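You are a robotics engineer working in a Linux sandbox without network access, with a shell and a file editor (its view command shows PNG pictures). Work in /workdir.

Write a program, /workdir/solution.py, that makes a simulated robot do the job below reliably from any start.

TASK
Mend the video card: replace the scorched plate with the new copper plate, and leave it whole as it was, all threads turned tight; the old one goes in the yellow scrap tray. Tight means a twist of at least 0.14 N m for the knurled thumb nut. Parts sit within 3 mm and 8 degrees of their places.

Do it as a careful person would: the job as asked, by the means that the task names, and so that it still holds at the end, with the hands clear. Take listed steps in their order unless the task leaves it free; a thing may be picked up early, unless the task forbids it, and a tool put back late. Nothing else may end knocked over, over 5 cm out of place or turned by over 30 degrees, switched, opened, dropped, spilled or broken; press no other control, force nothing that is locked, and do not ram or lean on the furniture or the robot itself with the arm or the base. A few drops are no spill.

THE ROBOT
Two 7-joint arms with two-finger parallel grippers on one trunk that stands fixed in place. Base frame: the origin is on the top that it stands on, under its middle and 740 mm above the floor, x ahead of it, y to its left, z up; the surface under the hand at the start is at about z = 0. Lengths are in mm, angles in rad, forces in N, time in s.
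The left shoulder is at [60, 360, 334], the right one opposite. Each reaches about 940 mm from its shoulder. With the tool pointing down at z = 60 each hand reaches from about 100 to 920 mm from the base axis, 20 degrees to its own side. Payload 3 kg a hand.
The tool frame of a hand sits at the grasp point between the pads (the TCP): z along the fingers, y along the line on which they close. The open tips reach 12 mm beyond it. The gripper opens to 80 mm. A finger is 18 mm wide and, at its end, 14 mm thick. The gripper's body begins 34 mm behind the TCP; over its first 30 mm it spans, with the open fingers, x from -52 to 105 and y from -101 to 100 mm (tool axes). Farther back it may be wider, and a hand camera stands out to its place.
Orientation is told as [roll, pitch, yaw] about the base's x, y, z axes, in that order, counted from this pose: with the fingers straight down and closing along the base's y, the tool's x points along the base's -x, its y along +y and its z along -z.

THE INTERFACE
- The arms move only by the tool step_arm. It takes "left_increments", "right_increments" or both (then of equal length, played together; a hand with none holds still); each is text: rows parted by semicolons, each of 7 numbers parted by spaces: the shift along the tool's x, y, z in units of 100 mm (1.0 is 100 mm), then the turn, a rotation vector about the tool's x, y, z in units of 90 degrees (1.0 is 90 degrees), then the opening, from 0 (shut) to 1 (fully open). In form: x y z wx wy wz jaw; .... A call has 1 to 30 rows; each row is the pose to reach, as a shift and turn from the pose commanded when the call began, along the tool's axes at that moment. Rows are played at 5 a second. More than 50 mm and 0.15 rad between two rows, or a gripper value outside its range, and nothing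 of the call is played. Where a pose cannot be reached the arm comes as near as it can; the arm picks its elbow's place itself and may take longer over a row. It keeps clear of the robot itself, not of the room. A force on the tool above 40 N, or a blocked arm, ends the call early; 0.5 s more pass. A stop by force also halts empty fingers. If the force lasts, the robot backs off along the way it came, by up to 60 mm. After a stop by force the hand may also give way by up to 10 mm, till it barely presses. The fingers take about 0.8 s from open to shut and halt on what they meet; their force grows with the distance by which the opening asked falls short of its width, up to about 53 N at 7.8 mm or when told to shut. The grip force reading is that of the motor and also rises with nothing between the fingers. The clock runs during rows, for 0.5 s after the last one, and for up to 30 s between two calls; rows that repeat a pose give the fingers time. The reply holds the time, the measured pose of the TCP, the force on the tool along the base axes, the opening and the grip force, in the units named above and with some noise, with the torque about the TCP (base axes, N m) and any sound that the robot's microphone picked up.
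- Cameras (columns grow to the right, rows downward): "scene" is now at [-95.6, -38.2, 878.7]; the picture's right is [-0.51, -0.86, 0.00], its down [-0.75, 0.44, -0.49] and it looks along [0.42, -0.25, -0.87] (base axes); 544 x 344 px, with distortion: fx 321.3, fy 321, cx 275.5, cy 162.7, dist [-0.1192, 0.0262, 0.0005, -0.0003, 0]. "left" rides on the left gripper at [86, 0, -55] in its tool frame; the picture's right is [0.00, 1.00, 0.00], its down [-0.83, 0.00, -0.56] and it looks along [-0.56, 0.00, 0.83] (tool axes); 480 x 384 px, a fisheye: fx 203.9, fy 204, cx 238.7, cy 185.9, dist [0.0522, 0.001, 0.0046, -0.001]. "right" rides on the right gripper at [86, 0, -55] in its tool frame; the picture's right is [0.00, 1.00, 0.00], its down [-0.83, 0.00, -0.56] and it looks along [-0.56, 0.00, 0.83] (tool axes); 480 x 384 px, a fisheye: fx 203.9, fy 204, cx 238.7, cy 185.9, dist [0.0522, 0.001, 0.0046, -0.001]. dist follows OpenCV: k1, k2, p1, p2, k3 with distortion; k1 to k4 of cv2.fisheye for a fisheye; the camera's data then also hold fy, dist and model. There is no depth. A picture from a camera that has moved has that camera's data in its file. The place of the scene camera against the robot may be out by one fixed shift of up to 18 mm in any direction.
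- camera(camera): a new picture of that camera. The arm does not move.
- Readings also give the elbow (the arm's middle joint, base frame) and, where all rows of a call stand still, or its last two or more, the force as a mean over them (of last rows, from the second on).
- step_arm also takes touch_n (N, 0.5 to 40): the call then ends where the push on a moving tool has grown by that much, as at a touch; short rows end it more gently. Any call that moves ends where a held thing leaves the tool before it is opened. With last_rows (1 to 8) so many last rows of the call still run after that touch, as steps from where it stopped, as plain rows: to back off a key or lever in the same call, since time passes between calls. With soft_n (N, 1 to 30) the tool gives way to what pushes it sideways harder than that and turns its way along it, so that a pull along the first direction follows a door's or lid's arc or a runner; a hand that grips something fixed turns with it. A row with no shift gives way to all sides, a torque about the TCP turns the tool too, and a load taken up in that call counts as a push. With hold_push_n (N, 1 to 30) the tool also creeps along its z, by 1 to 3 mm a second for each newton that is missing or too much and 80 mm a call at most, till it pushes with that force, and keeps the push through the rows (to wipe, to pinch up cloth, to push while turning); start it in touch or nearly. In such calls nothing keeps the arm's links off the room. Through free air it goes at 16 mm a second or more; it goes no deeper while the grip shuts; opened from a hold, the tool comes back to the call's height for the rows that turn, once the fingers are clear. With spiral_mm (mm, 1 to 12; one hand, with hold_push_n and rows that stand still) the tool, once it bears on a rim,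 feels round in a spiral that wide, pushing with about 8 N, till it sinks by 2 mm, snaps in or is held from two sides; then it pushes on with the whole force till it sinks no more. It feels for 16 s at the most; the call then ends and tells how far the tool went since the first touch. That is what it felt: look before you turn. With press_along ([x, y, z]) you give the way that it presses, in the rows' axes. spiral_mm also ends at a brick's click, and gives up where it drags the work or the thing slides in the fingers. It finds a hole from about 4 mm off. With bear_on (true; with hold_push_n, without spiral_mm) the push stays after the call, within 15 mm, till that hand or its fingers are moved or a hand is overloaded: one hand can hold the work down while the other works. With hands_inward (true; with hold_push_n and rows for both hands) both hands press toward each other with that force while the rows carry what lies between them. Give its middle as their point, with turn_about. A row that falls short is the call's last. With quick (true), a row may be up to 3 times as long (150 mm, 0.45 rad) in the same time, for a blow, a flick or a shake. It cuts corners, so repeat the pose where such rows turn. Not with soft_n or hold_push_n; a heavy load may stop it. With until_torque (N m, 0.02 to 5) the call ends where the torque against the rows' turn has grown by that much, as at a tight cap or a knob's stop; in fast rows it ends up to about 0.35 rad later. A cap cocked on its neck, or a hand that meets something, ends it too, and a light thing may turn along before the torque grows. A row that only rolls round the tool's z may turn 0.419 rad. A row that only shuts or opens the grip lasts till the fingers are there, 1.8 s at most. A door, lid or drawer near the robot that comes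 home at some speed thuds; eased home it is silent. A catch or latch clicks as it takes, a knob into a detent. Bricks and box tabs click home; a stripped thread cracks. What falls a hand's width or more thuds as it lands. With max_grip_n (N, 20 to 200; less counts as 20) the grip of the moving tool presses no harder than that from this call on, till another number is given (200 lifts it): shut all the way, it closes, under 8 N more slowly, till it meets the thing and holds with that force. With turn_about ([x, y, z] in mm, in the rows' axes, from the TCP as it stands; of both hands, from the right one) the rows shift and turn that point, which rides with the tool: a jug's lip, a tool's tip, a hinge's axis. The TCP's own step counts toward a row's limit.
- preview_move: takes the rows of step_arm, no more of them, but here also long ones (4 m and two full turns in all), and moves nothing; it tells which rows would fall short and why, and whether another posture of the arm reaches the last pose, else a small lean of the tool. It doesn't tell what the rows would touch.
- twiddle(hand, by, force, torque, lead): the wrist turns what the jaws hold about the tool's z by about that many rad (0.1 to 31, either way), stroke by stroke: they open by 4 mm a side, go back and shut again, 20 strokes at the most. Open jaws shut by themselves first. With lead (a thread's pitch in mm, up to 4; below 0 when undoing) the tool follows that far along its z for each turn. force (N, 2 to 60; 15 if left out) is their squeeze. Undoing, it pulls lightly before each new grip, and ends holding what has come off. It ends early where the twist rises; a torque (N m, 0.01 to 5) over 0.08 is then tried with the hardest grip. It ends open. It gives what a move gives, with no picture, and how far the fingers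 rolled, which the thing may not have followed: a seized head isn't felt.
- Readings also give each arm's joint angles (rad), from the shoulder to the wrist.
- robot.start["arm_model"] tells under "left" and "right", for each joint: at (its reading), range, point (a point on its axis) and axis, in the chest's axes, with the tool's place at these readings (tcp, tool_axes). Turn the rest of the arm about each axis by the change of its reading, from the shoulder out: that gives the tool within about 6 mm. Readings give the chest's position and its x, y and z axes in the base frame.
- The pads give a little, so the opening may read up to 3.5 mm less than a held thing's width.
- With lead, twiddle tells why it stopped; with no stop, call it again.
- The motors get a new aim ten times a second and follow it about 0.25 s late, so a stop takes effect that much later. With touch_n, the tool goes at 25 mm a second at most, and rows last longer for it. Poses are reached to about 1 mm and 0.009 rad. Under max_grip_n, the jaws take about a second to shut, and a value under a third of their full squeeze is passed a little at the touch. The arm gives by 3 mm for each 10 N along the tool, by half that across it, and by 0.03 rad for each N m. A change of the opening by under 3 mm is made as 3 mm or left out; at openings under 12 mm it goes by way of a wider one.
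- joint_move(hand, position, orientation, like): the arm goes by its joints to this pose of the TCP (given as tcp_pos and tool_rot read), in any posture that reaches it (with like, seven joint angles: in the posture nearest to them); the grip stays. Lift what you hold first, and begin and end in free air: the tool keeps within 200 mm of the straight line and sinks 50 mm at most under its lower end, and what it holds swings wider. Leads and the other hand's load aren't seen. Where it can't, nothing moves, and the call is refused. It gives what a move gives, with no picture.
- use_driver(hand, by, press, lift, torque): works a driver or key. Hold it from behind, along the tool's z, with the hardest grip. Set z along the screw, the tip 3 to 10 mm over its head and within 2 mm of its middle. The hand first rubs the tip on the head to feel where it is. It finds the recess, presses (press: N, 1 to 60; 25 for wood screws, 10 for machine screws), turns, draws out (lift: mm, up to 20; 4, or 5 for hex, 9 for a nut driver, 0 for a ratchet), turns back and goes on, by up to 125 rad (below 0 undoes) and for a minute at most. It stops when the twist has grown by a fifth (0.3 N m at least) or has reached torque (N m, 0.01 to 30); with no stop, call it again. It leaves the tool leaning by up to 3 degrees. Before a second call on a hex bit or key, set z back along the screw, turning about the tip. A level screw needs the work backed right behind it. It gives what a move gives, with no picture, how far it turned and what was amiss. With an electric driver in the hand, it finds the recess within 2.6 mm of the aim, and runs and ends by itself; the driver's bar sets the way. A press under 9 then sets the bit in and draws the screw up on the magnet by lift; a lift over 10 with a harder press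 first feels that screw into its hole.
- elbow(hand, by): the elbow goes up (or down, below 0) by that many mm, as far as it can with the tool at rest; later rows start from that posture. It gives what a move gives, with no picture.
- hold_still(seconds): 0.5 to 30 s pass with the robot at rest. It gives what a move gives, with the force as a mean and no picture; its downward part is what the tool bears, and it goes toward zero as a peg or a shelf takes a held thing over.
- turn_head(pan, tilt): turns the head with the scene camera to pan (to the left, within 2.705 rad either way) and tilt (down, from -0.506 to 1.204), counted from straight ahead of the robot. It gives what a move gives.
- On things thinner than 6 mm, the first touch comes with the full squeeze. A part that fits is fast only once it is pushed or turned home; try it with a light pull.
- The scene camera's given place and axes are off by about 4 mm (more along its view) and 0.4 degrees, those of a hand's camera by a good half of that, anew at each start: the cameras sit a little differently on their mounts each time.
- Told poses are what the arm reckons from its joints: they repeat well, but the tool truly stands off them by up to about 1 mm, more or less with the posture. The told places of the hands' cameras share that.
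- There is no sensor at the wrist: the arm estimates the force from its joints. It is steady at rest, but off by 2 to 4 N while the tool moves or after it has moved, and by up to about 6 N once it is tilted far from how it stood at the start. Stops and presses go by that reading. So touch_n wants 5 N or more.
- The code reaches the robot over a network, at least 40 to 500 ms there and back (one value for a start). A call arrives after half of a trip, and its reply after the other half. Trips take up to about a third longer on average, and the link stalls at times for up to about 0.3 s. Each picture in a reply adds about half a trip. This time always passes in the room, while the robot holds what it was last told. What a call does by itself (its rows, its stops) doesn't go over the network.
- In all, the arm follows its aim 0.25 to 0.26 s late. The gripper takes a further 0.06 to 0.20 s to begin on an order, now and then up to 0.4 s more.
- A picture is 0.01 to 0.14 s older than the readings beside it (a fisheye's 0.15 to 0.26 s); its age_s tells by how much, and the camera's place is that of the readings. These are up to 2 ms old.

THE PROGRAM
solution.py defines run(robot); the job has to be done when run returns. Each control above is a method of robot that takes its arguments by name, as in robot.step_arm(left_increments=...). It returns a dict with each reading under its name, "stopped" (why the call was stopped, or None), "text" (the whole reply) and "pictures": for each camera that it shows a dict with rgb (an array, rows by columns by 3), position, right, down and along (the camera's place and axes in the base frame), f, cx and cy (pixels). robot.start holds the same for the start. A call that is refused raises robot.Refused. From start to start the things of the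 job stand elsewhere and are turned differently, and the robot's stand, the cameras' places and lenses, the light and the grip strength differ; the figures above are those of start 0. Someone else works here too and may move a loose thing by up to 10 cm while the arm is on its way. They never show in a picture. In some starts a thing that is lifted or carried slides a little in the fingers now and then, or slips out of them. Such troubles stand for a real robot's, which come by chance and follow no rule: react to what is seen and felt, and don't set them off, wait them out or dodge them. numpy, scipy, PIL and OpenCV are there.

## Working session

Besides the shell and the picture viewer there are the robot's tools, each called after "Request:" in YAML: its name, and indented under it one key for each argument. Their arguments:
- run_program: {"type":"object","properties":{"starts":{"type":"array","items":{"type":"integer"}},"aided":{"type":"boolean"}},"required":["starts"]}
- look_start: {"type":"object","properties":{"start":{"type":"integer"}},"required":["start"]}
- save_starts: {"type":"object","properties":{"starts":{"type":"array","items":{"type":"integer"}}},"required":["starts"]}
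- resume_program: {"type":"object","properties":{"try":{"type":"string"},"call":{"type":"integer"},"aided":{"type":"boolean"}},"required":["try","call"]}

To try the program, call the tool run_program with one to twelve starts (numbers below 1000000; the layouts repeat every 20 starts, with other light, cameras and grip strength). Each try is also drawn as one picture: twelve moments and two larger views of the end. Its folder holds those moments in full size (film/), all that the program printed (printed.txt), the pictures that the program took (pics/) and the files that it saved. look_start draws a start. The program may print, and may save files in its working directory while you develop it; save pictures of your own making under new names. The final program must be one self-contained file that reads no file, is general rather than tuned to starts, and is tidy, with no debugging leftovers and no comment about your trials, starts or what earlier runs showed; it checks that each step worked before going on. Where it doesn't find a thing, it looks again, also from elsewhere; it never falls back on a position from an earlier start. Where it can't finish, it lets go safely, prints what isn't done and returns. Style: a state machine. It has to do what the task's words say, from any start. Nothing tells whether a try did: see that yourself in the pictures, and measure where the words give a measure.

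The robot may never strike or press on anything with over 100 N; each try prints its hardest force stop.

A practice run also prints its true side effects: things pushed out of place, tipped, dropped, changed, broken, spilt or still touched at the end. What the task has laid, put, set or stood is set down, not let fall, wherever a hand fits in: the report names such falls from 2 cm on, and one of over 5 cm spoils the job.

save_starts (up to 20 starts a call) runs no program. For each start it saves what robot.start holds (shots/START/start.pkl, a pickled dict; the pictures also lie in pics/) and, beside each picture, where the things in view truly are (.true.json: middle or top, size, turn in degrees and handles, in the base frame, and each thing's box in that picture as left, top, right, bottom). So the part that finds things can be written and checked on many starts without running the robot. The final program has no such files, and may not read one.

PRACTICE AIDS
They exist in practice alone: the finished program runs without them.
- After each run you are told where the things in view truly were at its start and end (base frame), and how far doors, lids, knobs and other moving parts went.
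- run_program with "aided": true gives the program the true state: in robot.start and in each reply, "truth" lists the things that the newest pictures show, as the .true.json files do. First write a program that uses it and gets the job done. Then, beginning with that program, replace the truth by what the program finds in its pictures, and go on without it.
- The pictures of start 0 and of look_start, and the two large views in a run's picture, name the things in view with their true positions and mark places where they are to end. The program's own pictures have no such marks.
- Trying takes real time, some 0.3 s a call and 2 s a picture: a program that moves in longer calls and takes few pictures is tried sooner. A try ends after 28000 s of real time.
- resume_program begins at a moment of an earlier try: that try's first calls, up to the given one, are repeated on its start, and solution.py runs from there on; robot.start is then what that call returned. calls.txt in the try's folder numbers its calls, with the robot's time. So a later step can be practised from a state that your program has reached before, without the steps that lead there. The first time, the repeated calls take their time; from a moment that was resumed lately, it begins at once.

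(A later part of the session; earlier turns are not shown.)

```bash
cd /workdir; cat src/55_things.py
```

```text
# ----------------------------------------------------------------------------- the things of the job

STUD_SPACING = 86.0
BOARD_TOP = 12.0
STUD_TOP = 65.5
SHROUD_TOP = 52.0
FAN_TOP = 48.0
SEAT_TOP = 20.0
NUT_TOP = 76.0
NUT_LOOSE_TOP = 81.0
HOLDER_TOP = 19.0
TRAY_FLOOR = 4.0
LEAFLET_WIDTH = 420.0
LEAFLET_LEAN = 0.47


def shroud_outline():
    rim = rectangle(160, 58, 4)
    sides, ends = rim[rim[:, 2] == 0], rim[(rim[:, 2] != 0) & (np.abs(rim[:, 1]) > 11)]
    fans = [wall(circle(x, 22.6, 32, -1), 0, np.nan) for x in (-33, 33)]
    return np.vstack([wall(sides, 0, -10.5), wall(ends, 0, np.nan), *fans])


def sink_outline():
    """Its two eyes and their necks, the fins next to the fans, its sides, and the fans' hubs and screws."""
    ring, neck, block = circle(86, 8, 24), rectangle(158, 13.6, 2), rectangle(125.8, 58, 4)
    fin = block[block[:, 2] > 0] * (1, 1, -1, 1)
    screws = [circle(33 + x, 1.9, 4) + (0, y, 0, 0) for x in (-21.6, 21.6) for y in (-21.6, 21.6)]
    eye = np.vstack([ring[ring[:, 0] > 82], circle(86, 3.1, 12, -1), neck[(neck[:, 0] > 73) & (neck[:, 2] == 0)]])
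    end = np.vstack([wall(eye, -25, -25), wall(fin, -12, -12), wall(np.vstack([circle(33, 8.1, 12), *screws]), 0, 0)])
    return np.vstack([end, end * (-1, 1, -1, 1, 1, 1), wall(block[block[:, 2] == 0][::3], -8, -28)])


def lying_nut_outline():
    """The knob and its narrower collar as they show from above, with the nut's axis along x."""
    rows = []
    for radius, end, xs in ((10.0, 9, np.arange(-8, 9, 2)), (6.6, -15, (-14, -12.5, -11))):
        rows += [(x, side * radius, 0, side, 0.22 * radius, -0.22 * radius) for x in xs for side in (-1, 1)]
        for angle in np.linspace(-0.6, 0.6, 6):
            height = radius * math.cos(angle)
            rows.append((end, radius * math.sin(angle), np.sign(end), 0, height, -height))
    return np.array(rows + [(-9, y, -1, 0, 4, -4) for y in (-9, -8.3, 8.3, 9)])


def grip_pose(yaw, depth, along, pitch):
    """The tool in a part's frame, with its camera's side raised by pitch and its tips so deep under the top."""
    tip = 12 * math.cos(pitch) + 9 * abs(math.sin(pitch))
    return level(0, 0, 0, yaw) @ level(along, 0, tip - depth) @ FINGERS_DOWN @ pose(turn=(0, pitch, 0))


@dataclasses.dataclass(eq=False)
class Kind:
    """A kind of thing, how it looks and how it is gripped. A thing's pose is that of the middle of its top."""

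    size: tuple
    period: float  # the turn that leaves it the same, 0 if any does
    face: tuple  # the part of its top that has its colour
    colour: object
    outline: np.ndarray
    channels: tuple  # images in which its outline may show
    tries: int = 2  # of fitting the outline, from guesses a little apart
    sure: float = 0.45  # the least share of the outline that must show
    blur: float = 0.0  # what one view can't tell of its place
    lean: float = 0.75  # how far it may lean while it is carried
    opening: float = 80.0
    holds: tuple = ()  # (cost, depth, shift along it, pitch) of its grips

    def __post_init__(self):
        yaws = sorted({*self.same_looks().round(6), round(math.pi, 6)})
        self.grips = [(cost, grip_pose(yaw, *hold)) for cost, *hold in self.holds for yaw in yaws]
        self.is_long = self.size[0] > 2 * self.size[1]
        self.depth = max((hold[1] for hold in self.holds), default=0.0)
        spans = (np.linspace(-side, side, 2 + side // 20) / 2 for side in self.size[:2])
        self.underside = grid(*spans, -self.size[2]).reshape(-1, 3)
        self.body = np.vstack([self.underside * (1, 1, share) for share in (0, 0.5, 1)])

    def same_looks(self):
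        return np.arange(0, 2 * math.pi - 0.01, self.period or math.pi / 6)

    def fit(self, views, guess, spread=LYING_FLAT, frame=None):
        """The pose near a guess that fits the views, and how sure it is that this thing lies there."""
        spread = tuple(spread[:5]) + (spread[5] if self.period else 1e-5,)
        axes, chance, best = guess if frame is None else frame, np.random.default_rng(0), (guess, 0.0)
        face = grid(*(np.linspace(-side, side, 8) / 2 for side in self.face))
        for attempt, channel in zip(range(self.tries), itertools.cycle(self.channels)):
            nudge = chance.normal(0, np.minimum(spread, (3, 3, 4, 0.03, 0.03, 0.04))) * (attempt >= len(self.channels))
            start = axes @ pose(nudge[:3], nudge[3:]) @ inv(axes) @ guess
            place, quality, _ = fit_outline(views, self, channel, start, spread, 7.0, frame)
            if frame is None:
                quality *= min(1.0, float(mean_of(colour_at(views, self.colour, carry(place, face)), least=8)) / 0.45)
            if quality > best[1] + 0.03:
                best = place, quality
            if quality > 0.85:
                break
        return best

    def fit_held(self, view, guess):
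        """The same for a thing between the pads, where it can do little but sink and, if it is long, tip."""
        spread = (1.2, 1, 10, 0.005, 0.3 if self.is_long else 0.005, 0.01)
        return self.fit([view], guess, spread, level(*view.tool[:3, 3], yaw_of(view.tool)))

    def guesses(self, views, near, z, reach, count=4):
        """Poses at a height round a point where a patch of the thing's colour has about its shape."""
        step = max(2.0, self.face[1] / 12)
        offsets = np.arange(-reach - self.face[0], reach + self.face[0], step)
        points = grid(near[0] + offsets, near[1] + offsets, z)
        seen = mean_of(colour_at(views, self.colour, points), 0).astype(np.float32)
        half = math.ceil(0.75 * self.face[0] / step) + 3
        patch = grid(*[np.arange(-half, half + 1) * step] * 2)
        yaws, scores = np.arange(0, max(self.period, 0.1), 0.13), []
        for yaw in yaws:
            beyond = (np.abs(carry(level(0, 0, 0, -yaw), patch)[..., :2]) - np.array(self.face) / 2).max(-1)
            inside, round_it = beyond < 0, (beyond > step) & (beyond < 4 * step)
            scores.append(cv2.filter2D(seen, -1, (inside / inside.sum() - round_it / round_it.sum()).astype(np.float32)))
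        score = np.max(scores, 0) * (norm(points[..., :2] - near[:2], axis=-1) < reach)
        for _ in range(count):
            cell = np.unravel_index(score.argmax(), score.shape)
            if score[cell] < 0.12:
                return
            yaw = yaws[np.argmax([layer[cell] for layer in scores])]
            for turn in np.arange(8) * math.pi / 4 if self.period > math.pi else (0,):
                yield level(*points[cell], yaw + turn)
            score[norm(points - points[cell], axis=-1) < 0.7 * self.face[0]] = 0

    def find(self, views, near, z, reach, spread=LYING_FLAT):
        """The pose of the thing within reach of a point, or None."""
        fits = [self.fit(views, guess, spread) for guess in self.guesses(views, near, z, reach)]
        place, quality = max(fits, key=lambda fit: fit[1], default=(None, 0.0))
        return place if quality > self.sure else None


NUT_OUTLINE = np.vstack([wall(circle(0, 9.9, 24), 0, 0), wall(circle(0, 2.6, 8, -1), 0, 0)])
PLATE_OUTLINE = np.vstack([wall(rectangle(40, 40, 3), 0, 0), wall(rectangle(40, 40, 3), np.nan, -6)])
PLATE_HOLDS = ((0, 4.5, 0, 0.0), (5, 4.5, 0, 0.2), (10, 4.5, 0, 0.4), (14, 4.5, 0, 0.5), (17, 4.5, 0, 0.58),
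               (19, 4.5, 0, 0.65), (21, 4.5, 0, 0.72), (18, 3, 8, 0.3), (18, 3, -8, -0.3), (20, 3, 8, 0.45))
SHROUD = Kind((188, 58, 29), math.pi, (160, 58), red, shroud_outline(), (redness,),
              holds=((0, 11, 0, 0.0), (6, 11, 15, 0.0), (8, 11, 0, 0.15), (9, 11, 25, 0.15), (12, 11, 38, 0.2),
                     (16, 11, 52, 0.25), (18, 11, 52, 0.4)))
SINK = Kind((188, 58, 28), math.pi, (118, 52), grey, sink_outline(), (any_colour, whiteness), tries=24, sure=0.55,
            lean=0.35, holds=((0, 24, 0, 0.15), (3, 24, 12, 0.2), (7, 24, 24, 0.25), (13, 24, 36, 0.3),
                              (16, 24, 42, 0.2), (19, 24, 48, 0.2), (24, 24, 53, 0.2)))
NUT = Kind((20, 20, 24), 0, (17, 17), pale, NUT_OUTLINE, (whiteness, any_colour), tries=12, sure=0.6, blur=2.5,
           opening=38.0, holds=((0, 20, 0, 0.0), (5, 20, 0, -0.12), (9, 20, 0, 0.25)))
# A lying nut's pose is that of the middle of its knob. A slanting grip lets the hand stand it up on its stud.
LYING_NUT = Kind((30, 20, 9.25), 2 * math.pi, (20, 18), pale, lying_nut_outline(), (whiteness, any_colour), sure=0.6,
                 lean=1.9, opening=38.0,
                 holds=((0, 7, 2.5, 0.72), (2, 7, 2.5, 0.62), (6, 7, -1.5, -0.42), (10, 7, 1, 0.3), (14, 7, 0, 0.0)))
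KNOB_IN_NUT = pose((0, 0, -9), (0, -math.pi / 2, 0))
NEW_PLATE = Kind((40, 40, 6), math.pi / 2, (40, 40), copper, PLATE_OUTLINE, (any_colour, warmth), tries=8,
                 opening=51.0, holds=PLATE_HOLDS)
OLD_PLATE = Kind((40, 40, 6), math.pi / 2, (40, 40), brown, wall(rectangle(40, 40, 3), 0, np.nan), (warmth, darkness),
                 blur=2.0, opening=51.0, holds=PLATE_HOLDS)
TRAY = Kind((104, 104, 24), math.pi / 2, (104, 104), yellow, wall(rectangle(104, 104, 8), 0, -24), (yellowness,))


class Part:
    """A loose thing: where it is, where it was at first, and how far it has been dealt with."""

    def __init__(self, name, kind, room):
        self.name, self.kind, self.room = name, kind, room
        self.place = self.home = None
        self.fitted = self.tight = False

    def put(self, place):
        self.place = place
        self.room.low[self.name] = Box(place, self.kind.size)

    def begin_at(self, place):
        self.home = place
        self.put(place)

    def is_at(self, place, within):
        return norm(self.place[:3, 3] - place[:3, 3]) < within

    def is_parked(self):
        return self.place[2, 3] < self.kind.size[2] + 4


def red_patches(view):
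    """Where a view shows large red patches on a blue ground, the likeliest first."""
    count, labels = cv2.connectedComponents(cv2.dilate(red(view).astype(np.uint8), np.ones((3, 3))))
    found = []
    for label in range(1, count):
        pixels = np.argwhere(labels == label)[:, ::-1]
        middle = view.on_plane(pixels.mean(0), SHROUD_TOP)
        if len(pixels) > 25 and norm(middle[:2]) < 900:
            ground = mean_of(colour_at([view], blue, middle * (1, 1, 0) + grid(*[np.linspace(-130, 130, 14)] * 2)))
            found.append((len(pixels) * (float(ground) + 0.02), middle))
    return [middle for _, middle in sorted(found, key=lambda item: -item[0])]


def find_leaflet(views, card):
    """The pose of the middle of the leaflet's lower edge, with y pointing behind it, or None.

    Seen from the front it is a pale band of known width with the coloured table before and beside it.
    """
    step, half = 5.0, LEAFLET_WIDTH / 2
    offsets = np.arange(-600, 600, step)
    x, y = np.moveaxis(grid(np.arange(-56, 57) * step, np.arange(-8, 9) * step)[..., :2], -1, 0)
    band = (np.abs(x) < half) & (y > 0) & (y < 30)
    before = (np.abs(x) < half) & (y < 0) & (y > -30)
    beside = (np.abs(x) > half + 12) & (np.abs(y - 5) < 20)
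    ground = grid(offsets, offsets)
    seen = mean_of(colour_at(views, paper, carry(card, ground)), 0).astype(np.float32)
    best, best_score = None, 0.45
    for yaw in np.arange(-0.7, 0.7, 0.02):
        cells = (carry(level(0, 0, 0, yaw), ground)[..., :2] - offsets[0]) / step
        turned = cv2.remap(seen, cells.astype(np.float32), None, cv2.INTER_LINEAR)
        inside, *outside = (cv2.filter2D(turned, -1, (part / part.sum()).astype(np.float32))
                            for part in (band, before, beside & (x < 0), beside & (x > 0)))
        score = inside - outside[0] - 0.25 * (outside[1] + outside[2])
        score *= (np.abs(ground[..., 0]) < 250) & (np.abs(ground[..., 1] - 210) < 160)
        cell = np.unravel_index(score.argmax(), score.shape)
        if score[cell] > best_score:
            best, best_score = card @ level(0, 0, 0, yaw) @ level(*ground[cell]), score[cell]
    return best


def leaflet_solids(edge):
    face = edge @ pose(turn=(-LEAFLET_LEAN, 0, 0)) @ level(0, 10, 300)
    return [Box(face, (LEAFLET_WIDTH + 30, 20, 300)), Box(edge @ level(0, 170, 268), (LEAFLET_WIDTH + 30, 70, 268))]


def card_solids(card):
    solids = {'board': Box(card @ level(0, 0, 18), (262, 86, 18))}
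    for end in (-1, 1):
        solids[f'stud {end}'] = Box(card @ level(end * STUD_SPACING, 0, STUD_TOP), (4, 4, STUD_TOP))
        solids[f'bracket {end}'] = Box(card @ level(end * 99, 0, 28), (4, 76, 28))
    return solids
```

```bash
cd /workdir; cat src/60_handling.py
```

```text
# ----------------------------------------------------------------------------- looking round and handling parts

OVERVIEW_HEIGHT = 325.0
HAND_UNDERSIDE = np.vstack([grid((-30, 0, 30), np.linspace(-100, 100, 9), -34).reshape(-1, 3),
                            grid((-9, 9), (-40, -20, 20, 40), 12).reshape(-1, 3), [(87, 0, -41), (105, 0, -41)]])
DETOURS = [(0, 0), (4, 60), (4, -60), (8, 130), (8, -130)]
FIRM_HOLD = 2.5
RIM_DEPTH = 3.5
NUT_LIFT = 15.0
THREAD_PITCH = 0.7
FLAT_ANGLE = math.pi / 4
TURNING_GAP = 32.0
TURNINGS = [(0, 5, 0.0), (1, 4, 0.0), (3, 3, 0.0), (7, 2, 0.0), (10, 2, 0.2), (10, 2, -0.2),
            (17, 1, 0.0), (19, 1, 0.25), (19, 1, -0.25)]  # (cost, flats in a stroke, pitch)


def underside_with(part, grip):
    """The lowest points of the hand and of the part that it holds, in the tool's frame."""
    return np.vstack([HAND_UNDERSIDE, carry(inv(grip), part.kind.underside)])


def squared(held, grip):
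    """How a part sits once the pads have shut on it: they leave it only its shift and turn in their plane."""
    off = held @ grip
    return pose(off[:3, 3] * (1, 0, 1), turn_of(off) * (0, 1, 0)) @ inv(grip)


class Handling:
    """The working arm's skills: to look round, and to pick up, carry, set down, insert and turn parts."""

    def __init__(self, arm, room):
        self.arm, self.room = arm, room
        self.carried = None
        self.held = np.eye(4)
        self.pocket = np.eye(4)
        self.chance = np.random.default_rng(0)
        self.variety = 0.0

    def varied(self, options):
        """Options by their cost, which after a trouble is shaken a little so that the next try differs."""
        return cheapest_first((cost + self.variety * self.chance.random(), *rest) for cost, *rest in options)

    def look_round(self, centre, height):
        """Views of a point from above it, or as near as the arm gets, with the hand turned four ways."""
        arm, options = self.arm, []
        yaw, offsets = yaw_of(arm.tool @ FINGERS_DOWN), (0, -40, 40, -90, 90, -150, 150)
        for x, y, turn, lift in itertools.product(offsets, offsets, (0, -1, 1), (0, 50)):
            tool = level(centre[0] + x, centre[1] + y, height + lift, yaw + turn) @ FINGERS_DOWN
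            options.append((math.hypot(x, y) * 25 / height + abs(turn) + lift / 5, [tool], None))
        arm.get_ready(self.varied(options), wanted=3)
        arm.set_jaw(80)
        views, stand = [arm.look()], arm.joints
        for turn in (1, 2, 3, -1, -2, -3):
            posture = stand + np.eye(7)[6] * turn * 1.35 * np.sign(stand[6] + 0.8)
            if len(views) < 4 and self.room.slack(arm.hand, posture, travelling=True) > 0 and arm.travel(posture):
                arm.set_jaw(80)
                views.append(arm.look())
        return views

    def is_at_pocket(self, tool):
        return gap(self.pocket, tool)[0] < 22

    def clears_rim(self, tool):
        """The plate's pocket has notches for the fingers only in the middle of two sides; elsewhere they stay above its rim."""
        local = inv(self.pocket) @ tool
        tips = carry(local, [(-9, 0, 12), (9, 0, 12)])
        return not self.is_at_pocket(tool) or abs(local[1, 1]) > 0.9 or tips[:, 2].min() > -RIM_DEPTH

    def can_take(self, tool):
        return self.clears_rim(tool) and self.room.can_reach(self.arm.hand, way_up(self.arm.hand, tool)[::-1])

    def choices(self, part, grips, targets, start=None):
        """Grips and targets that the hand has room for, as (cost, want of room, grip, target, first and last pose)."""
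        for grip_cost, grip in grips:
            first = part.place @ grip if start is None else start
            if start is None and not self.can_take(first):
                continue
            lasts = [target @ grip for _, target in targets]
            for (target_cost, target), last, slack in zip(targets, lasts, self.room.hand_slack(lasts)):
                want = max(0.0, AMPLE_SLACK - slack)
                if slack > (0 if start is None else -4) and self.clears_rim(last):
                    yield grip_cost + target_cost + want + 3 * gap(first, last)[1], want, grip, target, first, last

    def skims(self, part, grips, targets, start=None):
        """The ways to bring a part low over the table, from where it lies or from a tool's pose that holds it."""
        room, hand = self.room, self.arm.hand
        choices = [(cost + detour_cost, detour, *rest) for cost, *rest in self.choices(part, grips, targets, start)
                   for detour_cost, detour in DETOURS]
        for cost, detour, want, grip, target, first, last in self.varied(choices)[:2500]:
            chord = last[:2, 3] - first[:2, 3]
            aside = np.array([-chord[1], chord[0]]) * detour / max(norm(chord), 60)
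            way = room.skim([first, shifted(blend(first, last, 0.5), *aside), last], underside_with(part, grip))
            if room.tall_slack(carry_each(way, carry(inv(grip), part.kind.body)), -2.0).min() > 0:
                lead_in = way_up(hand, first)[::-1] if start is None else [first]
                yield cost - want, lead_in + way + way_up(hand, last), (grip, target, way)

    def way_down(self, part, grip, tool):
        """Poses from the height of travel down to a tool's; near the table they keep a held part straight."""
        above = self.room.skim([tool], underside_with(part, grip))[0]
        rise = TRAVEL_HEIGHT - above[2, 3]
        return [raised(self.arm.hand, above, rise * share) for share in (1, 0.6, 0.3) if rise > 0] + [above, tool]

    def can_come_down(self, part, grip, tool):
        with self.room.carrying(part.kind, grip):
            return self.room.can_reach(self.arm.hand, self.way_down(part, grip, tool))

    def grips_for(self, part, targets):
        """The grips with which a part can come down on one of the targets."""
        return [grip for _, grip in part.kind.grips
                if any(self.clears_rim(target @ grip) and self.can_come_down(part, grip, target @ grip) for _, target in targets)]

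    def lifts(self, part, targets):
        """The ways to lift a part high, with grips that can come down on a target from there."""
        usable = []
        for cost, _, grip, target, first, last in self.varied(self.choices(part, part.kind.grips, targets))[:600]:
            if not any(grip is known for known in usable) and self.can_come_down(part, grip, last):
                usable.append(grip)
                lead_in = way_up(self.arm.hand, first)[:0:-1]
                yield cost, lead_in + self.way_down(part, grip, first)[::-1], (grip, target, None)

    def confirm(self, part, within=7.0):
        """Looks whether a part lies where it is thought to, and notes its exact place."""
        place, quality = part.kind.fit([self.arm.look()], part.place)
        distance, angle = gap(place, part.place)
        if quality < part.kind.sure or distance > within or angle > 0.15:
            raise Trouble(f'the {part.name} is not where it was')
        if distance > part.kind.blur:
            part.place = place

    def straddle(self, part, grip):
        """From above a part, brings the open fingers round it."""
        arm, kind = self.arm, part.kind
        arm.hover(part.place @ grip, kind.depth + 22, jaw=kind.opening / 80, rest=2)
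        self.confirm(part)
        target = part.place @ grip
        arm.hover(target, kind.depth + 10)
        if not arm.hover(target, 0, speed=20, rest=1, touch_n=7):
            raise Trouble(f'the fingers met something at the {part.name}')
        arm.settle(target, close=0.5)

    def holds(self, kind):
        return kind.size[1] - 5 < self.arm.width < kind.size[1] + 0.8

    def shut_on(self, part):
        """Shuts the fingers on a part; where they meet the pocket's rim, they try a little higher."""
        arm, kind = self.arm, part.kind
        for _ in range(4):
            if arm.set_jaw(0, max_grip_n=FULL_GRIP):
                if not self.is_at_pocket(arm.tool) or arm.width < kind.size[1] - 0.1:
                    break
            arm.set_jaw(kind.opening)
            arm.move(shifted(arm.aim, z=0.6), rest=2)
        if not self.holds(kind):
            raise Trouble(f'the fingers missed the {part.name}')

    def fetch(self, part, targets):
        """Picks a part up with a grip that lets it be brought to one of the targets; gives how far it slid."""
        arm, kind = self.arm, part.kind
        self.room.low.pop(part.name, None)
        try:
            try:
                grip = arm.get_ready(self.skims(part, kind.grips, targets))[0]
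            except NoWay:
                grip = arm.get_ready(self.lifts(part, targets))[0]
            self.straddle(part, grip)
            self.shut_on(part)
        finally:
            part.put(part.place)
        return self.lift(part, grip)

    def lift(self, part, grip):
        """Lifts a part that the fingers have shut on clear of what is round it; gives how far it slid."""
        arm, start = self.arm, self.arm.aim
        self.held = squared(inv(arm.tool) @ part.place, grip)
        self.carried, part.fitted = part, False
        del self.room.low[part.name]
        arm.move(*self.room.skim([start], underside_with(part, grip)), speed=25, rest=1, touch_n=14,
                 max_grip_n=FULL_GRIP)
        if arm.stopped and self.holds(part.kind):
            arm.lower(arm.aim[2, 3] - start[2, 3] + 1)
            self.release()
            raise Trouble(f'the {part.name} does not come away')
        self.check_hold()
        return self.slide()

    def check_hold(self):
        part = self.carried
        part.place = self.arm.tool @ self.held
        if not self.holds(part.kind):
            self.carried = None
            raise Trouble(f'the {part.name} slipped out of the fingers')

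    def slide(self):
        """Looks at the held part and notes how it sits; gives how far it has slid, inf where that doesn't show."""
        kind = self.carried.kind
        place, quality = kind.fit_held(self.arm.look(), self.arm.tool @ self.held)
        held = squared(inv(self.arm.tool) @ place, inv(self.held))
        slid = norm(carry(held, kind.underside) - carry(self.held, kind.underside), axis=-1).max()
        if quality < kind.sure or gap(held, self.held)[0] > kind.depth:
            return math.inf
        if slid > FIRM_HOLD:
            self.held = held
        return slid

    def bring(self, targets):
        """Carries the held part to above one of the targets, and gives that."""
        arm, part, grip = self.arm, self.carried, inv(self.held)
        try:
            _, target, way = arm.way_on(self.skims(part, [(0, grip)], targets, arm.aim))
        except NoWay:
            arm.rise()
            self.check_hold()
            ways = ((cost, self.way_down(part, grip, target @ grip) + way_up(arm.hand, target @ grip), target)
                    for cost, target in targets if self.clears_rim(target @ grip))
            try:
                with self.room.carrying(part.kind, grip):
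                    target = arm.get_ready(self.varied(ways))
            finally:
                self.check_hold()
            way = self.room.skim([target @ grip], underside_with(part, grip))
        arrived = arm.move(*way, speed=110, rest=2)
        self.check_hold()
        if not arrived:
            raise Trouble(f'the {self.carried.name} was held up on its way')
        return target

    def height_over(self, target):
        return (self.arm.tool @ self.held)[2, 3] - target[2, 3]

    def set_down(self, target):
        """Lowers the held part till it stands on something, and lets go."""
        arm = self.arm
        touched = arm.lower(max(1.0, self.height_over(target) - 10), 6, speed=25) or arm.lower(25, 6, speed=12)
        self.check_hold()
        if not touched or self.height_over(target) > 11:
            self.room.low[f'blocked {len(self.room.low)}'] = Box(target, self.carried.kind.size)
            raise Trouble(f'the {self.carried.name} did not come to stand')
        self.release()

    def open_fingers(self):
        """Opens the fingers clear of whatever may be between them."""
        self.arm.set_jaw(max(self.arm.width + 11, NUT.opening))

    def release(self):
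        arm, part = self.arm, self.carried
        part.put(arm.tool @ self.held)
        self.carried = None
        arm.set_jaw(part.kind.opening)
        arm.rise(speed=70, rest=2)

    def insert(self, target, entry, play):
        """Lowers the held part into a seat that begins so high above its target; tells whether it is home."""
        arm, kind = self.arm, self.carried.kind
        ready = shifted(target, z=entry + 4) @ inv(self.held)
        arm.move(shifted(ready, z=4), ready, speed=40, rest=1, touch_n=7)
        arm.settle(ready, lever=kind.size[0] / 2)
        if not arm.lower(min(entry + 8, 12), speed=8) and entry > 4:
            arm.lower(entry - 4, speed=15)
        self.check_hold()
        if self.height_over(target) > play:
            arm.feel_round(3)
            self.check_hold()
        return self.height_over(target) <= play

    def take_up_turning(self, nut, way):
        """Brings the open fingers round a nut with as much room to turn as can be had; gives the grip and the stroke."""
        options = []
        for (cost, flats, pitch), yaw in itertools.product(TURNINGS, np.linspace(0, 2 * math.pi, 48, endpoint=False)):
            grip, stroke = grip_pose(yaw, NUT.depth, 0, pitch), way * flats * FLAT_ANGLE
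            tool = nut.place @ grip
            turning = [tool] + rolled(tool, stroke)
            want = max(0.0, AMPLE_SLACK - self.room.hand_slack(turning).min())
            turning = turning[:-1:2] + turning[-1:]
            path = way_up(self.arm.hand, tool)[:0:-1] + turning + turning[-2::-1]
            way_off = turning[1:] + way_up(self.arm.hand, shifted(turning[-1], z=NUT_LIFT)) if way < 0 else []
            options.append((cost + want, path + way_off, (grip, stroke)))
        grip, stroke = self.arm.get_ready(self.varied(options))
        self.straddle(nut, grip)
        return grip, stroke

    def rolled_from(self, start, stroke):
        """How far the tool stands from the start of a stroke, clockwise."""
        return wrap(yaw_of(start) - yaw_of(self.arm.aim) - stroke / 2) + stroke / 2

    def turn(self, nut, start, stroke, squeeze):
        """Shuts the fingers on a nut and turns it as far as its thread leads.

        Gives the start of the next stroke, moved to where the nut has drawn the hand, and whether this one was whole.
        """
        arm, top = self.arm, nut.place[2, 3]
        rise = np.clip(top - stroke * THREAD_PITCH / (2 * math.pi), NUT_TOP, NUT_LOOSE_TOP) - top
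        tools = [start] + rolled(start, stroke, rise)
        whole = arm.play([(tool, 0.0) for tool in tools + tools[-1:]], max_grip_n=squeeze)
        if whole and not self.holds(NUT):
            raise Trouble(f'the fingers missed the {nut.name}')
        rise *= np.clip(self.rolled_from(start, stroke) / stroke, 0, 1)
        nut.put(shifted(nut.place, z=rise))
        return shifted(start, *np.clip(0.4 * (arm.tool - start)[:2, 3], -0.6, 0.6), rise), whole

    def wind_back(self, start, stroke):
        """Opens the fingers and rolls back to the start of a stroke."""
        for _ in range(3):
            tools = [self.arm.aim] + rolled(start, self.rolled_from(start, stroke))[::-1] + [start]
            if self.arm.play([(tool, TURNING_GAP / 80) for tool in tools]):
                return
        raise Trouble('the hand was held up at the nut')
```

```bash
cd /workdir; cat src/70_job.py
```

```text
# ----------------------------------------------------------------------------- the job

MOST_TROUBLES_IN_A_STEP = 8
MOST_TROUBLES = 30
MOST_TURNS = 14
TIGHT_TWIST = 0.17
TURNING_GRIP = 32
LONGEST_SLIDE = 15.0
RESTS = ((LYING_FLAT, 0.0), (LEVEL_ANYWHERE, 0.05), (ANY_POSE, 0.12))  # with the doubt about each


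class State(enum.Enum):
    SURVEY = 'find the card, the tray and the copper plate'
    UNDO_NUT = 'undo the thumb nuts'
    PARK_NUT = 'take the thumb nuts off'
    PARK_COOLER = 'take the shroud and the heat sink off'
    SCRAP_OLD_PLATE = 'put the scorched plate in the tray'
    FIT_NEW_PLATE = 'fit the copper plate'
    SEAT_COOLER = 'put the heat sink and the shroud back'
    SET_NUT = 'put the thumb nuts back'
    TIGHTEN_NUT = 'turn the thumb nuts tight'
    INSPECT = 'check the card'
    RECOVER = 'put things right after a trouble'
    DONE = 'done'


PUTTING_STATES = (State.SCRAP_OLD_PLATE, State.FIT_NEW_PLATE, State.SEAT_COOLER, State.SET_NUT)


class Job:
    """The state machine. A state's method does one step and checks it; what is known then gives the next state."""

    def __init__(self, robot):
        self.robot, self.room = robot, Room()
        self.arms = {hand: Arm(robot, hand, self.room) for hand in SIDE}
        self.hand = Handling(self.arms['right'], self.room)
        self.card, self.views = None, []
        self.shroud = Part('shroud', SHROUD, self.room)
        self.sink = Part('heat sink', SINK, self.room)
        self.old_plate = Part('scorched plate', OLD_PLATE, self.room)
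        self.new_plate = Part('copper plate', NEW_PLATE, self.room)
        self.tray = Part('tray', TRAY, self.room)
        self.nuts = [Part(name, NUT, self.room) for name in ('first nut', 'second nut')]
        self.surveyed = self.inspected = False
        self.step, self.part = State.SURVEY, None
        self.trouble, self.troubles = None, []

    @property
    def arm(self):
        return self.hand.arm

    def on_card(self, z, along=0.0):
        return self.card @ level(along, 0, z)

    def is_on_stud(self, nut):
        return nut is not self.hand.carried and nut.is_at(shifted(nut.home, z=2), 8)

    def next_step(self):
        """The state that comes next, and the part that it deals with."""
        if not self.surveyed:
            return State.SURVEY, None
        if not self.new_plate.fitted:
            for nut in self.nuts:
                if not nut.is_parked():
                    return (State.UNDO_NUT if self.is_on_stud(nut) else State.PARK_NUT), nut
            for part in (self.shroud, self.sink):
                if not part.is_parked():
                    return State.PARK_COOLER, part
            if not self.old_plate.fitted:
                return State.SCRAP_OLD_PLATE, self.old_plate
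            return State.FIT_NEW_PLATE, self.new_plate
        for part in (self.sink, self.shroud):
            if not part.fitted:
                return State.SEAT_COOLER, part
        for nut in reversed(self.nuts):
            if not nut.tight:
                return (State.TIGHTEN_NUT if self.is_on_stud(nut) else State.SET_NUT), nut
        return (State.DONE if self.inspected else State.INSPECT), None

    def run(self):
        state = self.step
        while state is not State.DONE:
            self.hand.variety = 4.0 * self.troubles.count((self.step, self.part))
            try:
                getattr(self, state.name.lower())()
            except (Trouble, self.robot.Refused) as trouble:
                print(f'Trouble at "{state.value}": {trouble}.')
                self.troubles.append((self.step, self.part))
                if self.troubles.count(self.troubles[-1]) > MOST_TROUBLES_IN_A_STEP or len(self.troubles) > MOST_TROUBLES:
                    break
                self.trouble, state = trouble, State.RECOVER
            else:
                self.step, self.part = self.next_step()
                state = self.step
        self.let_go()
        steps = list(State)
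        left = [later.value for later in steps[steps.index(self.step):steps.index(State.RECOVER)]]
        print('Not done: ' + '; '.join(left) + '.' if left else 'The card is mended.')

    def let_go(self):
        """Sets down what the hand may still hold, and takes the hand away."""
        hand, arm = self.hand, self.arm
        with contextlib.suppress(Trouble, self.robot.Refused):
            if hand.carried is not None:
                self.lay_aside(self.parking_spots(hand.carried))
        with contextlib.suppress(Trouble, self.robot.Refused):
            if hand.carried is not None:
                arm.lower(arm.aim[2, 3] - 12, 6, speed=20)
                hand.release()
            hand.open_fingers()
            arm.stand_by()

    # ---- finding things

    def use(self, hand):
        """Makes one arm the working one, with the other out of its way."""
        self.arms[other(hand)].stand_by()
        self.hand.arm = self.arms[hand]

    def head_views(self):
        yield View(self.robot.camera(camera='scene')['pictures']['scene'])
        for arm in self.arms.values():
            arm.stand_by()
        for pan, tilt in ((0, 1.2), (-0.9, 1.1), (0.9, 1.1), (0, 0.8), (-1.8, 1.1), (1.8, 1.1)):
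            self.robot.turn_head(pan=pan, tilt=tilt)
            yield View(self.robot.camera(camera='scene')['pictures']['scene'])

    def calibrate(self, views, place):
        """Corrects the working camera's mount from views of the shroud; gives that one's pose, or None."""
        place, quality, shift = fit_outline(views, SHROUD, redness, place, calibrate=True)
        if quality < 0.7:
            return None
        self.arm.lens_shift = shift
        return place

    def calibrate_closely(self, views):
        """Adds views from near to those from high up; gives the shroud's pose as the near ones show it."""
        near = self.hand.look_round(self.shroud.place[:3, 3], TRAVEL_HEIGHT + 5)
        place = self.calibrate(views + near, self.shroud.place)
        if place is None:
            raise Trouble('the shroud does not show clearly')
        self.arm.calibrated = True
        return fit_outline(near, SHROUD, redness, place, reach=4.0)[0]

    def change_hands(self, part):
        """Lets the other arm go on if it can reach a part."""
        hand, room = self.arm.hand, self.room_at_rest()
        if not any(room.can_reach(other(hand), way_up(other(hand), part.place @ grip)[::-1]) for _, grip in part.kind.grips):
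            return
        self.use(other(hand))
        try:
            if not self.arm.calibrated:
                self.calibrate_closely(self.hand.look_round(self.shroud.place[:3, 3], OVERVIEW_HEIGHT))
        except Trouble:
            self.use(hand)

    def overview(self, hand, spot):
        """Looks down on a spot with one hand; gives the card's pose if it lies there."""
        self.use(hand)
        self.views = self.hand.look_round(spot, OVERVIEW_HEIGHT)
        for guess in list(SHROUD.guesses(self.views, spot, SHROUD_TOP, 200)):
            place = self.calibrate(self.views, guess)
            if place is not None:
                return at_height(place, 0)
        return None

    def find_card(self):
        for head_view in self.head_views():
            for spot in red_patches(head_view)[:1]:
                card = self.overview(min(SIDE, key=lambda hand: norm(spot - shoulder(hand))), spot)
                if card is not None:
                    return card
        raise Trouble('the card is not to be seen')

    def room_at_rest(self):
        """The room with nothing low on the table and the arms out of each other's way."""
        room = copy.copy(self.room)
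        room.low, room.joints = {}, {side: REST for side in SIDE}
        return room

    def ease(self, hand):
        """How well an arm reaches the places of the job."""
        room = self.room_at_rest()
        parts = [self.sink, self.new_plate, self.old_plate, *self.nuts]
        reached = [np.mean([room.can_stand(hand, part.place @ grip) for _, grip in part.kind.grips]) for part in parts]
        reached.append(np.mean([room.can_stand(hand, self.tray.place @ grip) for _, grip in OLD_PLATE.grips]))
        return float(np.log(np.array(reached) + 0.001).sum()) + (0.5 if hand == self.arm.hand else 0.0)

    def note_card(self, card):
        self.card = card
        self.room.work = carry(card, (40, -100, 0))[:2]
        self.room.low.update(card_solids(card))
        self.shroud.begin_at(self.on_card(SHROUD_TOP))
        self.sink.begin_at(self.on_card(FAN_TOP))
        self.old_plate.begin_at(self.on_card(SEAT_TOP))
        self.hand.pocket = self.old_plate.home
        for nut, end in zip(self.nuts, (1, -1)):
            nut.begin_at(self.on_card(NUT_TOP, end * STUD_SPACING))

    def may_lie_at(self, part, kind, place):
        """Whether a part would rest on something there, and no twin of it does."""
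        points = carry(place, kind.body)
        under = max(solid.top * (solid.ground_distance(points).min() < 3)
                    for name, solid in self.room.low.items() if name != part.name)
        taken = part in self.nuts and any(nut.is_at(place, 18) for nut in self.nuts if nut is not part)
        return -5 < points[:, 2].min() < under + 8 and not taken

    def sightings(self, part, views, near, reach):
        """The kinds and poses in which views show a part round a pose, the likeliest first.

        It is taken to lie flat at a height that is known unless another pose fits clearly better.
        """
        fits = []
        for kind in (NUT, LYING_NUT) if part in self.nuts else (part.kind,):
            starts = [near, level(*near[:3, 3], yaw_of(near))]
            for z in {round(near[2, 3]), kind.size[2], kind.size[2] + BOARD_TOP, round(part.home[2, 3])}:
                starts += kind.guesses(views, near[:3, 3], z, reach)
            for start, (spread, doubt) in itertools.product(starts, RESTS):
                place, quality = kind.fit(views, start, spread)
                if quality > kind.sure and self.may_lie_at(part, kind, place):
                    fits.append((doubt + 0.1 * gap(place, near)[0] / reach - quality, kind, place))
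        fits = cheapest_first(fits)
        return [(kind, place) for i, (_, kind, place) in enumerate(fits)
                if all(gap(place, better)[0] > 30 for *_, better in fits[:i])]

    def likely_places(self, part):
        """Where a part was last, then where it shows from high up."""
        yield part.place
        for centre in (part.place, self.card):
            views = self.hand.look_round(centre[:2, 3], OVERVIEW_HEIGHT)
            yield from [place for _, place in self.sightings(part, views, part.place, 400)[:3]]

    def locate(self, part):
        """Looks for a part till it shows from near."""
        for near in self.likely_places(part):
            for kind, found in self.sightings(part, self.hand.look_round(near[:2, 3], 150), near, 70)[:1]:
                place = min((way for _, way in any_way_round(kind, [(0, found)])), key=lambda way: gap(way, part.place)[1])
                if kind is NUT and norm(place[:2, 3] - part.home[:2, 3]) < 4:
                    place = at_height(part.home, np.clip(place[2, 3], NUT_TOP, NUT_LOOSE_TOP))
                part.kind = kind
                part.put(place if tilt_of(place) > 0.12 else level(*place[:3, 3], yaw_of(place)))
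                return
        raise Trouble(f'the {part.name} is not to be seen')

    def parking_spots(self, part):
        """Free places on the table for a part, as (cost, pose)."""
        step, kind = 5, part.kind
        offsets = np.arange(-510, 511, step)
        ground = carry(self.card, grid(offsets, offsets))
        free = (np.nan_to_num(colour_at(self.views, bare, ground)).max(0) > 0.5).astype(np.uint8)
        free = cv2.distanceTransform(cv2.morphologyEx(free, cv2.MORPH_CLOSE, np.ones((5, 5))), cv2.DIST_L2, 5) * step
        for solid in [solid for name, solid in self.room.low.items() if name != part.name] + self.room.tall:
            free = np.minimum(free, solid.ground_distance(ground))
        cells = np.argwhere(norm(ground - self.card[:3, 3], axis=-1)[::3, ::3] < 400) * 3
        where = ground[cells[:, 0], cells[:, 1]]
        reach = norm((where - shoulder(self.arm.hand))[:, :2], axis=-1)
        effort = (norm(where - part.place[:3, 3], axis=-1) / 30 + np.maximum(np.abs(reach - 430) - 170, 0) / 8
                  + np.maximum(110 - self.room.tall_slack(where[:, None] + (0, 0, 90), 0), 0) / 5)
        spots = []
        for yaw in np.arange(0, max(kind.period, 0.1), math.pi / 6):
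            under = cells[:, None] + np.round(carry(level(0, 0, 0, yaw), kind.underside)[:, 1::-1] / step).astype(int)
            least = free[under[..., 0], under[..., 1]].min(-1)
            cost = np.where(least < 25, np.inf, effort + np.maximum(60 - least, 0) / 4)
            for _ in range(9 if kind.period else 16):
                best = cost.argmin()
                if np.isfinite(cost[best]):
                    spots.append((cost[best], level(*where[best, :2], kind.size[2], yaw_of(self.card) + yaw)))
                    cost[norm(where - where[best], axis=-1) < 55] = np.inf
        if not spots:
            raise Trouble('there is no free place on the table')
        cheapest = min(cost for cost, _ in spots)
        return any_way_round(kind, [(cost - cheapest, spot) for cost, spot in spots])

    def seats(self, part):
        """The poses in which a part is where it has to end, as (cost, pose)."""
        if part is self.old_plate:
            floor = at_height(self.tray.place, TRAY_FLOOR + OLD_PLATE.size[2])
            return any_way_round(OLD_PLATE, [(0, floor), (2, floor @ level(0, 0, 0, math.pi / 4))])
        if part is self.new_plate:
            return any_way_round(NEW_PLATE, [(0, self.old_plate.home)])
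        if part in self.nuts:
            seats = any_way_round(NUT, [(0, at_height(part.home, NUT_LOOSE_TOP))])
            return [(cost, seat @ KNOB_IN_NUT) for cost, seat in seats] if part.kind is LYING_NUT else seats
        return [(0, part.home)]

    # ---- the states

    def survey(self):
        self.room.work = None
        for arm in self.arms.values():
            arm.rise(OVERVIEW_HEIGHT + 20)
        card = self.find_card()
        tray = TRAY.find(self.views, card[:3, 3], TRAY.size[2], 450)
        plate = NEW_PLATE.find(self.views, card[:3, 3], HOLDER_TOP, 420)
        if tray is None or plate is None:
            raise Trouble('the tray or the copper plate is not to be seen')
        if (inv(card) @ tray)[1, 3] < 0:
            card = card @ level(0, 0, 0, math.pi)
        leaflet = find_leaflet(self.views, card)
        if leaflet is None:
            raise Trouble('the leaflet is not to be seen')
        self.room.tall = leaflet_solids(leaflet)
        self.tray.begin_at(tray)
        self.new_plate.begin_at(plate)
        self.note_card(card)
        best = max(SIDE, key=self.ease)
        if best != self.arm.hand and self.overview(best, card[:3, 3]) is None:
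            raise Trouble('the other hand does not see the card')
        self.note_card(at_height(self.calibrate_closely(self.views), 0))
        self.surveyed = True

    def undo_nut(self):
        """Ends with the nut in the hand, so that it can't catch in its thread again."""
        hand, arm, nut = self.hand, self.arm, self.part
        grip, stroke = hand.take_up_turning(nut, -1)
        start = arm.aim
        for _ in np.arange(0, MOST_TURNS, -stroke / (2 * math.pi)):
            squeeze = FULL_GRIP if nut.place[2, 3] < NUT_TOP + THREAD_PITCH else TURNING_GRIP
            start, whole = hand.turn(nut, start, stroke, squeeze)
            if whole and nut.place[2, 3] > NUT_LOOSE_TOP - 1:
                gripped, z = arm.aim, arm.tool[2, 3]
                if arm.move(shifted(gripped, z=5), speed=5, rest=1, touch_n=12) and arm.tool[2, 3] - z > 3:
                    nut.put(arm.tool @ inv(grip))
                    hand.lift(nut, grip)
                    return
                arm.move(gripped)
            hand.wind_back(start, stroke)
        raise Trouble('the nut does not come off')

    def lay_aside(self, spots):
        """Sets the held part down on the table and looks where it lies."""
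        hand, part = self.hand, self.hand.carried
        spot = hand.bring(spots)
        hand.set_down(spot)
        part.put(level(*part.place[:2, 3], spot[2, 3], yaw_of(part.place)))
        hand.confirm(part, 12)
        part.put(part.place)

    def keep_spot_for(self, part):
        """Marks the place where a part of the cooler is likely to be put once what lies on it is off."""
        room, low = self.room, self.room.low
        over = [self.shroud, part] + [nut for nut in self.nuts if not nut.is_parked()]
        room.low = {name: solid for name, solid in low.items() if name not in [upper.name for upper in over]}
        try:
            plans = room.plans(self.arm.hand, self.hand.skims(part, part.kind.grips, self.parking_spots(part)), 2)
        finally:
            room.low = low
        if plans:
            room.low['kept for the ' + part.name] = Box(plans[0][2][1], part.kind.size)

    def park(self, part, suits=lambda spot: True):
        for later in (self.sink, self.shroud):
            if later is not part and not later.is_parked() and 'kept for the ' + later.name not in self.room.low:
                self.keep_spot_for(later)
        self.room.low.pop('kept for the ' + part.name, None)
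        spots = [(cost, spot) for cost, spot in self.parking_spots(part) if suits(spot)]
        if self.hand.carried is None:
            self.hand.fetch(part, spots)
        self.lay_aside(spots)

    def park_nut(self):
        self.park(self.part)

    def park_cooler(self):
        self.park(self.part)

    def scrap_old_plate(self):
        hand, plate = self.hand, self.old_plate
        hand.fetch(plate, self.seats(plate))
        spot = hand.bring(self.seats(plate))
        hand.confirm(self.tray, 12)
        hand.set_down(spot)
        plate.put(at_height(plate.place, spot[2, 3]))
        hand.confirm(plate, 15)
        plate.fitted = True

    def fit(self, part, entry, play):
        """Fetches a part and lowers it into a seat that begins so high above its end.

        A long part that has slid in the fingers shows well how it sits and is aimed anew; a small one is gripped anew.
        """
        hand, seats = self.hand, self.seats(part)
        slid = hand.fetch(part, seats)
        for _ in range(4):
            if slid > (LONGEST_SLIDE if part.kind.is_long else FIRM_HOLD):
                raise Trouble(f'the {part.name} slid in the fingers')
            seat = hand.bring(seats)
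            slid = hand.slide()
            if slid <= FIRM_HOLD:
                break
        else:
            raise Trouble(f'the {part.name} keeps sliding in the fingers')
        if not hand.insert(seat, entry, play):
            raise Trouble(f'the {part.name} does not go into its place')
        hand.release()
        if part.kind is LYING_NUT:
            part.kind = NUT
            part.put(seat @ inv(KNOB_IN_NUT))
            self.locate(part)
        else:
            part.put(seat)
            hand.confirm(part, 3)
        part.fitted = True

    def fit_new_plate(self):
        self.fit(self.new_plate, 3, 1.5)

    def seat_cooler(self):
        foot = self.part.home[2, 3] - self.part.kind.size[2]
        self.fit(self.part, STUD_TOP - foot, 2.0)

    def set_nut(self):
        self.fit(self.part, STUD_TOP + NUT.size[2] - NUT_LOOSE_TOP, 3.5)

    def tighten_nut(self):
        """Turns till the pads slip round the nut, which they do well before its thread would strip.

        The twist's reading drifts as the arm moves, so only the twist that goes when the fingers open counts.
        It rises and falls as the pads pass the nut's corners, so the strokes differ in length.
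        """
        hand, arm, nut = self.hand, self.arm, self.part
        _, longest = hand.take_up_turning(nut, 1)
        start, turns, twists = arm.aim, 0.0, []
        while sum(twist > TIGHT_TWIST for twist in twists) < 3:
            if turns > MOST_TURNS:
                raise Trouble('the nut does not come tight')
            seated = nut.place[2, 3] < NUT_TOP + 1
            stroke = longest - seated * (len(twists) % 3) * FLAT_ANGLE / 3
            start, whole = hand.turn(nut, start, stroke, TURNING_GRIP + 4 * max(0.0, turns - 10))
            turns += stroke / (2 * math.pi)
            gripping = arm.twist
            if whole and arm.set_jaw(TURNING_GAP):
                twists.append(gripping - arm.twist)
            hand.wind_back(start, stroke)
        print(f'The {nut.name} is tight with {sorted(twists)[-2]:.2f} N m.')
        nut.put(nut.home)
        nut.tight = True

    def inspect(self):
        views = self.hand.look_round(self.card[:3, 3], TRAVEL_HEIGHT + 15)
        for part in (*self.nuts, self.shroud):
            place, quality = part.kind.fit(views, part.home, ANY_POSE)
            if quality < part.kind.sure or norm(place[:3, 3] - part.home[:3, 3]) > 2.5:
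                self.part, part.tight = part, False
                raise Trouble(f'the {part.name} does not sit as it did')
        self.inspected = True

    def work_round(self, part):
        """Where the arm has found no way with a part, it moves that to an easier place or the other arm goes on, by turns."""
        if self.step in PUTTING_STATES and self.troubles.count((self.step, part)) % 2:
            with contextlib.suppress(NoWay):
                grips = self.hand.grips_for(part, self.seats(part))
                return self.park(part, lambda spot: any(self.hand.can_take(spot @ grip) for grip in grips))
        return self.change_hands(part)

    def lies_in_tray(self, part):
        corners = carry(inv(self.tray.place) @ part.place, part.kind.body)
        return np.abs(corners[:, :2]).max() < TRAY.size[0] / 2 and corners[:, 2].max() < 0

    def recover(self):
        hand, part = self.hand, self.part
        if hand.carried is not None:
            self.lay_aside(self.parking_spots(hand.carried))
        else:
            hand.open_fingers()
            if part is not None:
                self.locate(part)
        if part is self.old_plate:
            self.locate(self.tray)
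            part.fitted = self.lies_in_tray(part)
        if part is not None and isinstance(self.trouble, NoWay):
            self.work_round(part)


def any_way_round(kind, targets):
    return [(cost, target @ level(0, 0, 0, yaw)) for cost, target in targets for yaw in kind.same_looks()]


def run(robot):
    Job(robot).run()
```

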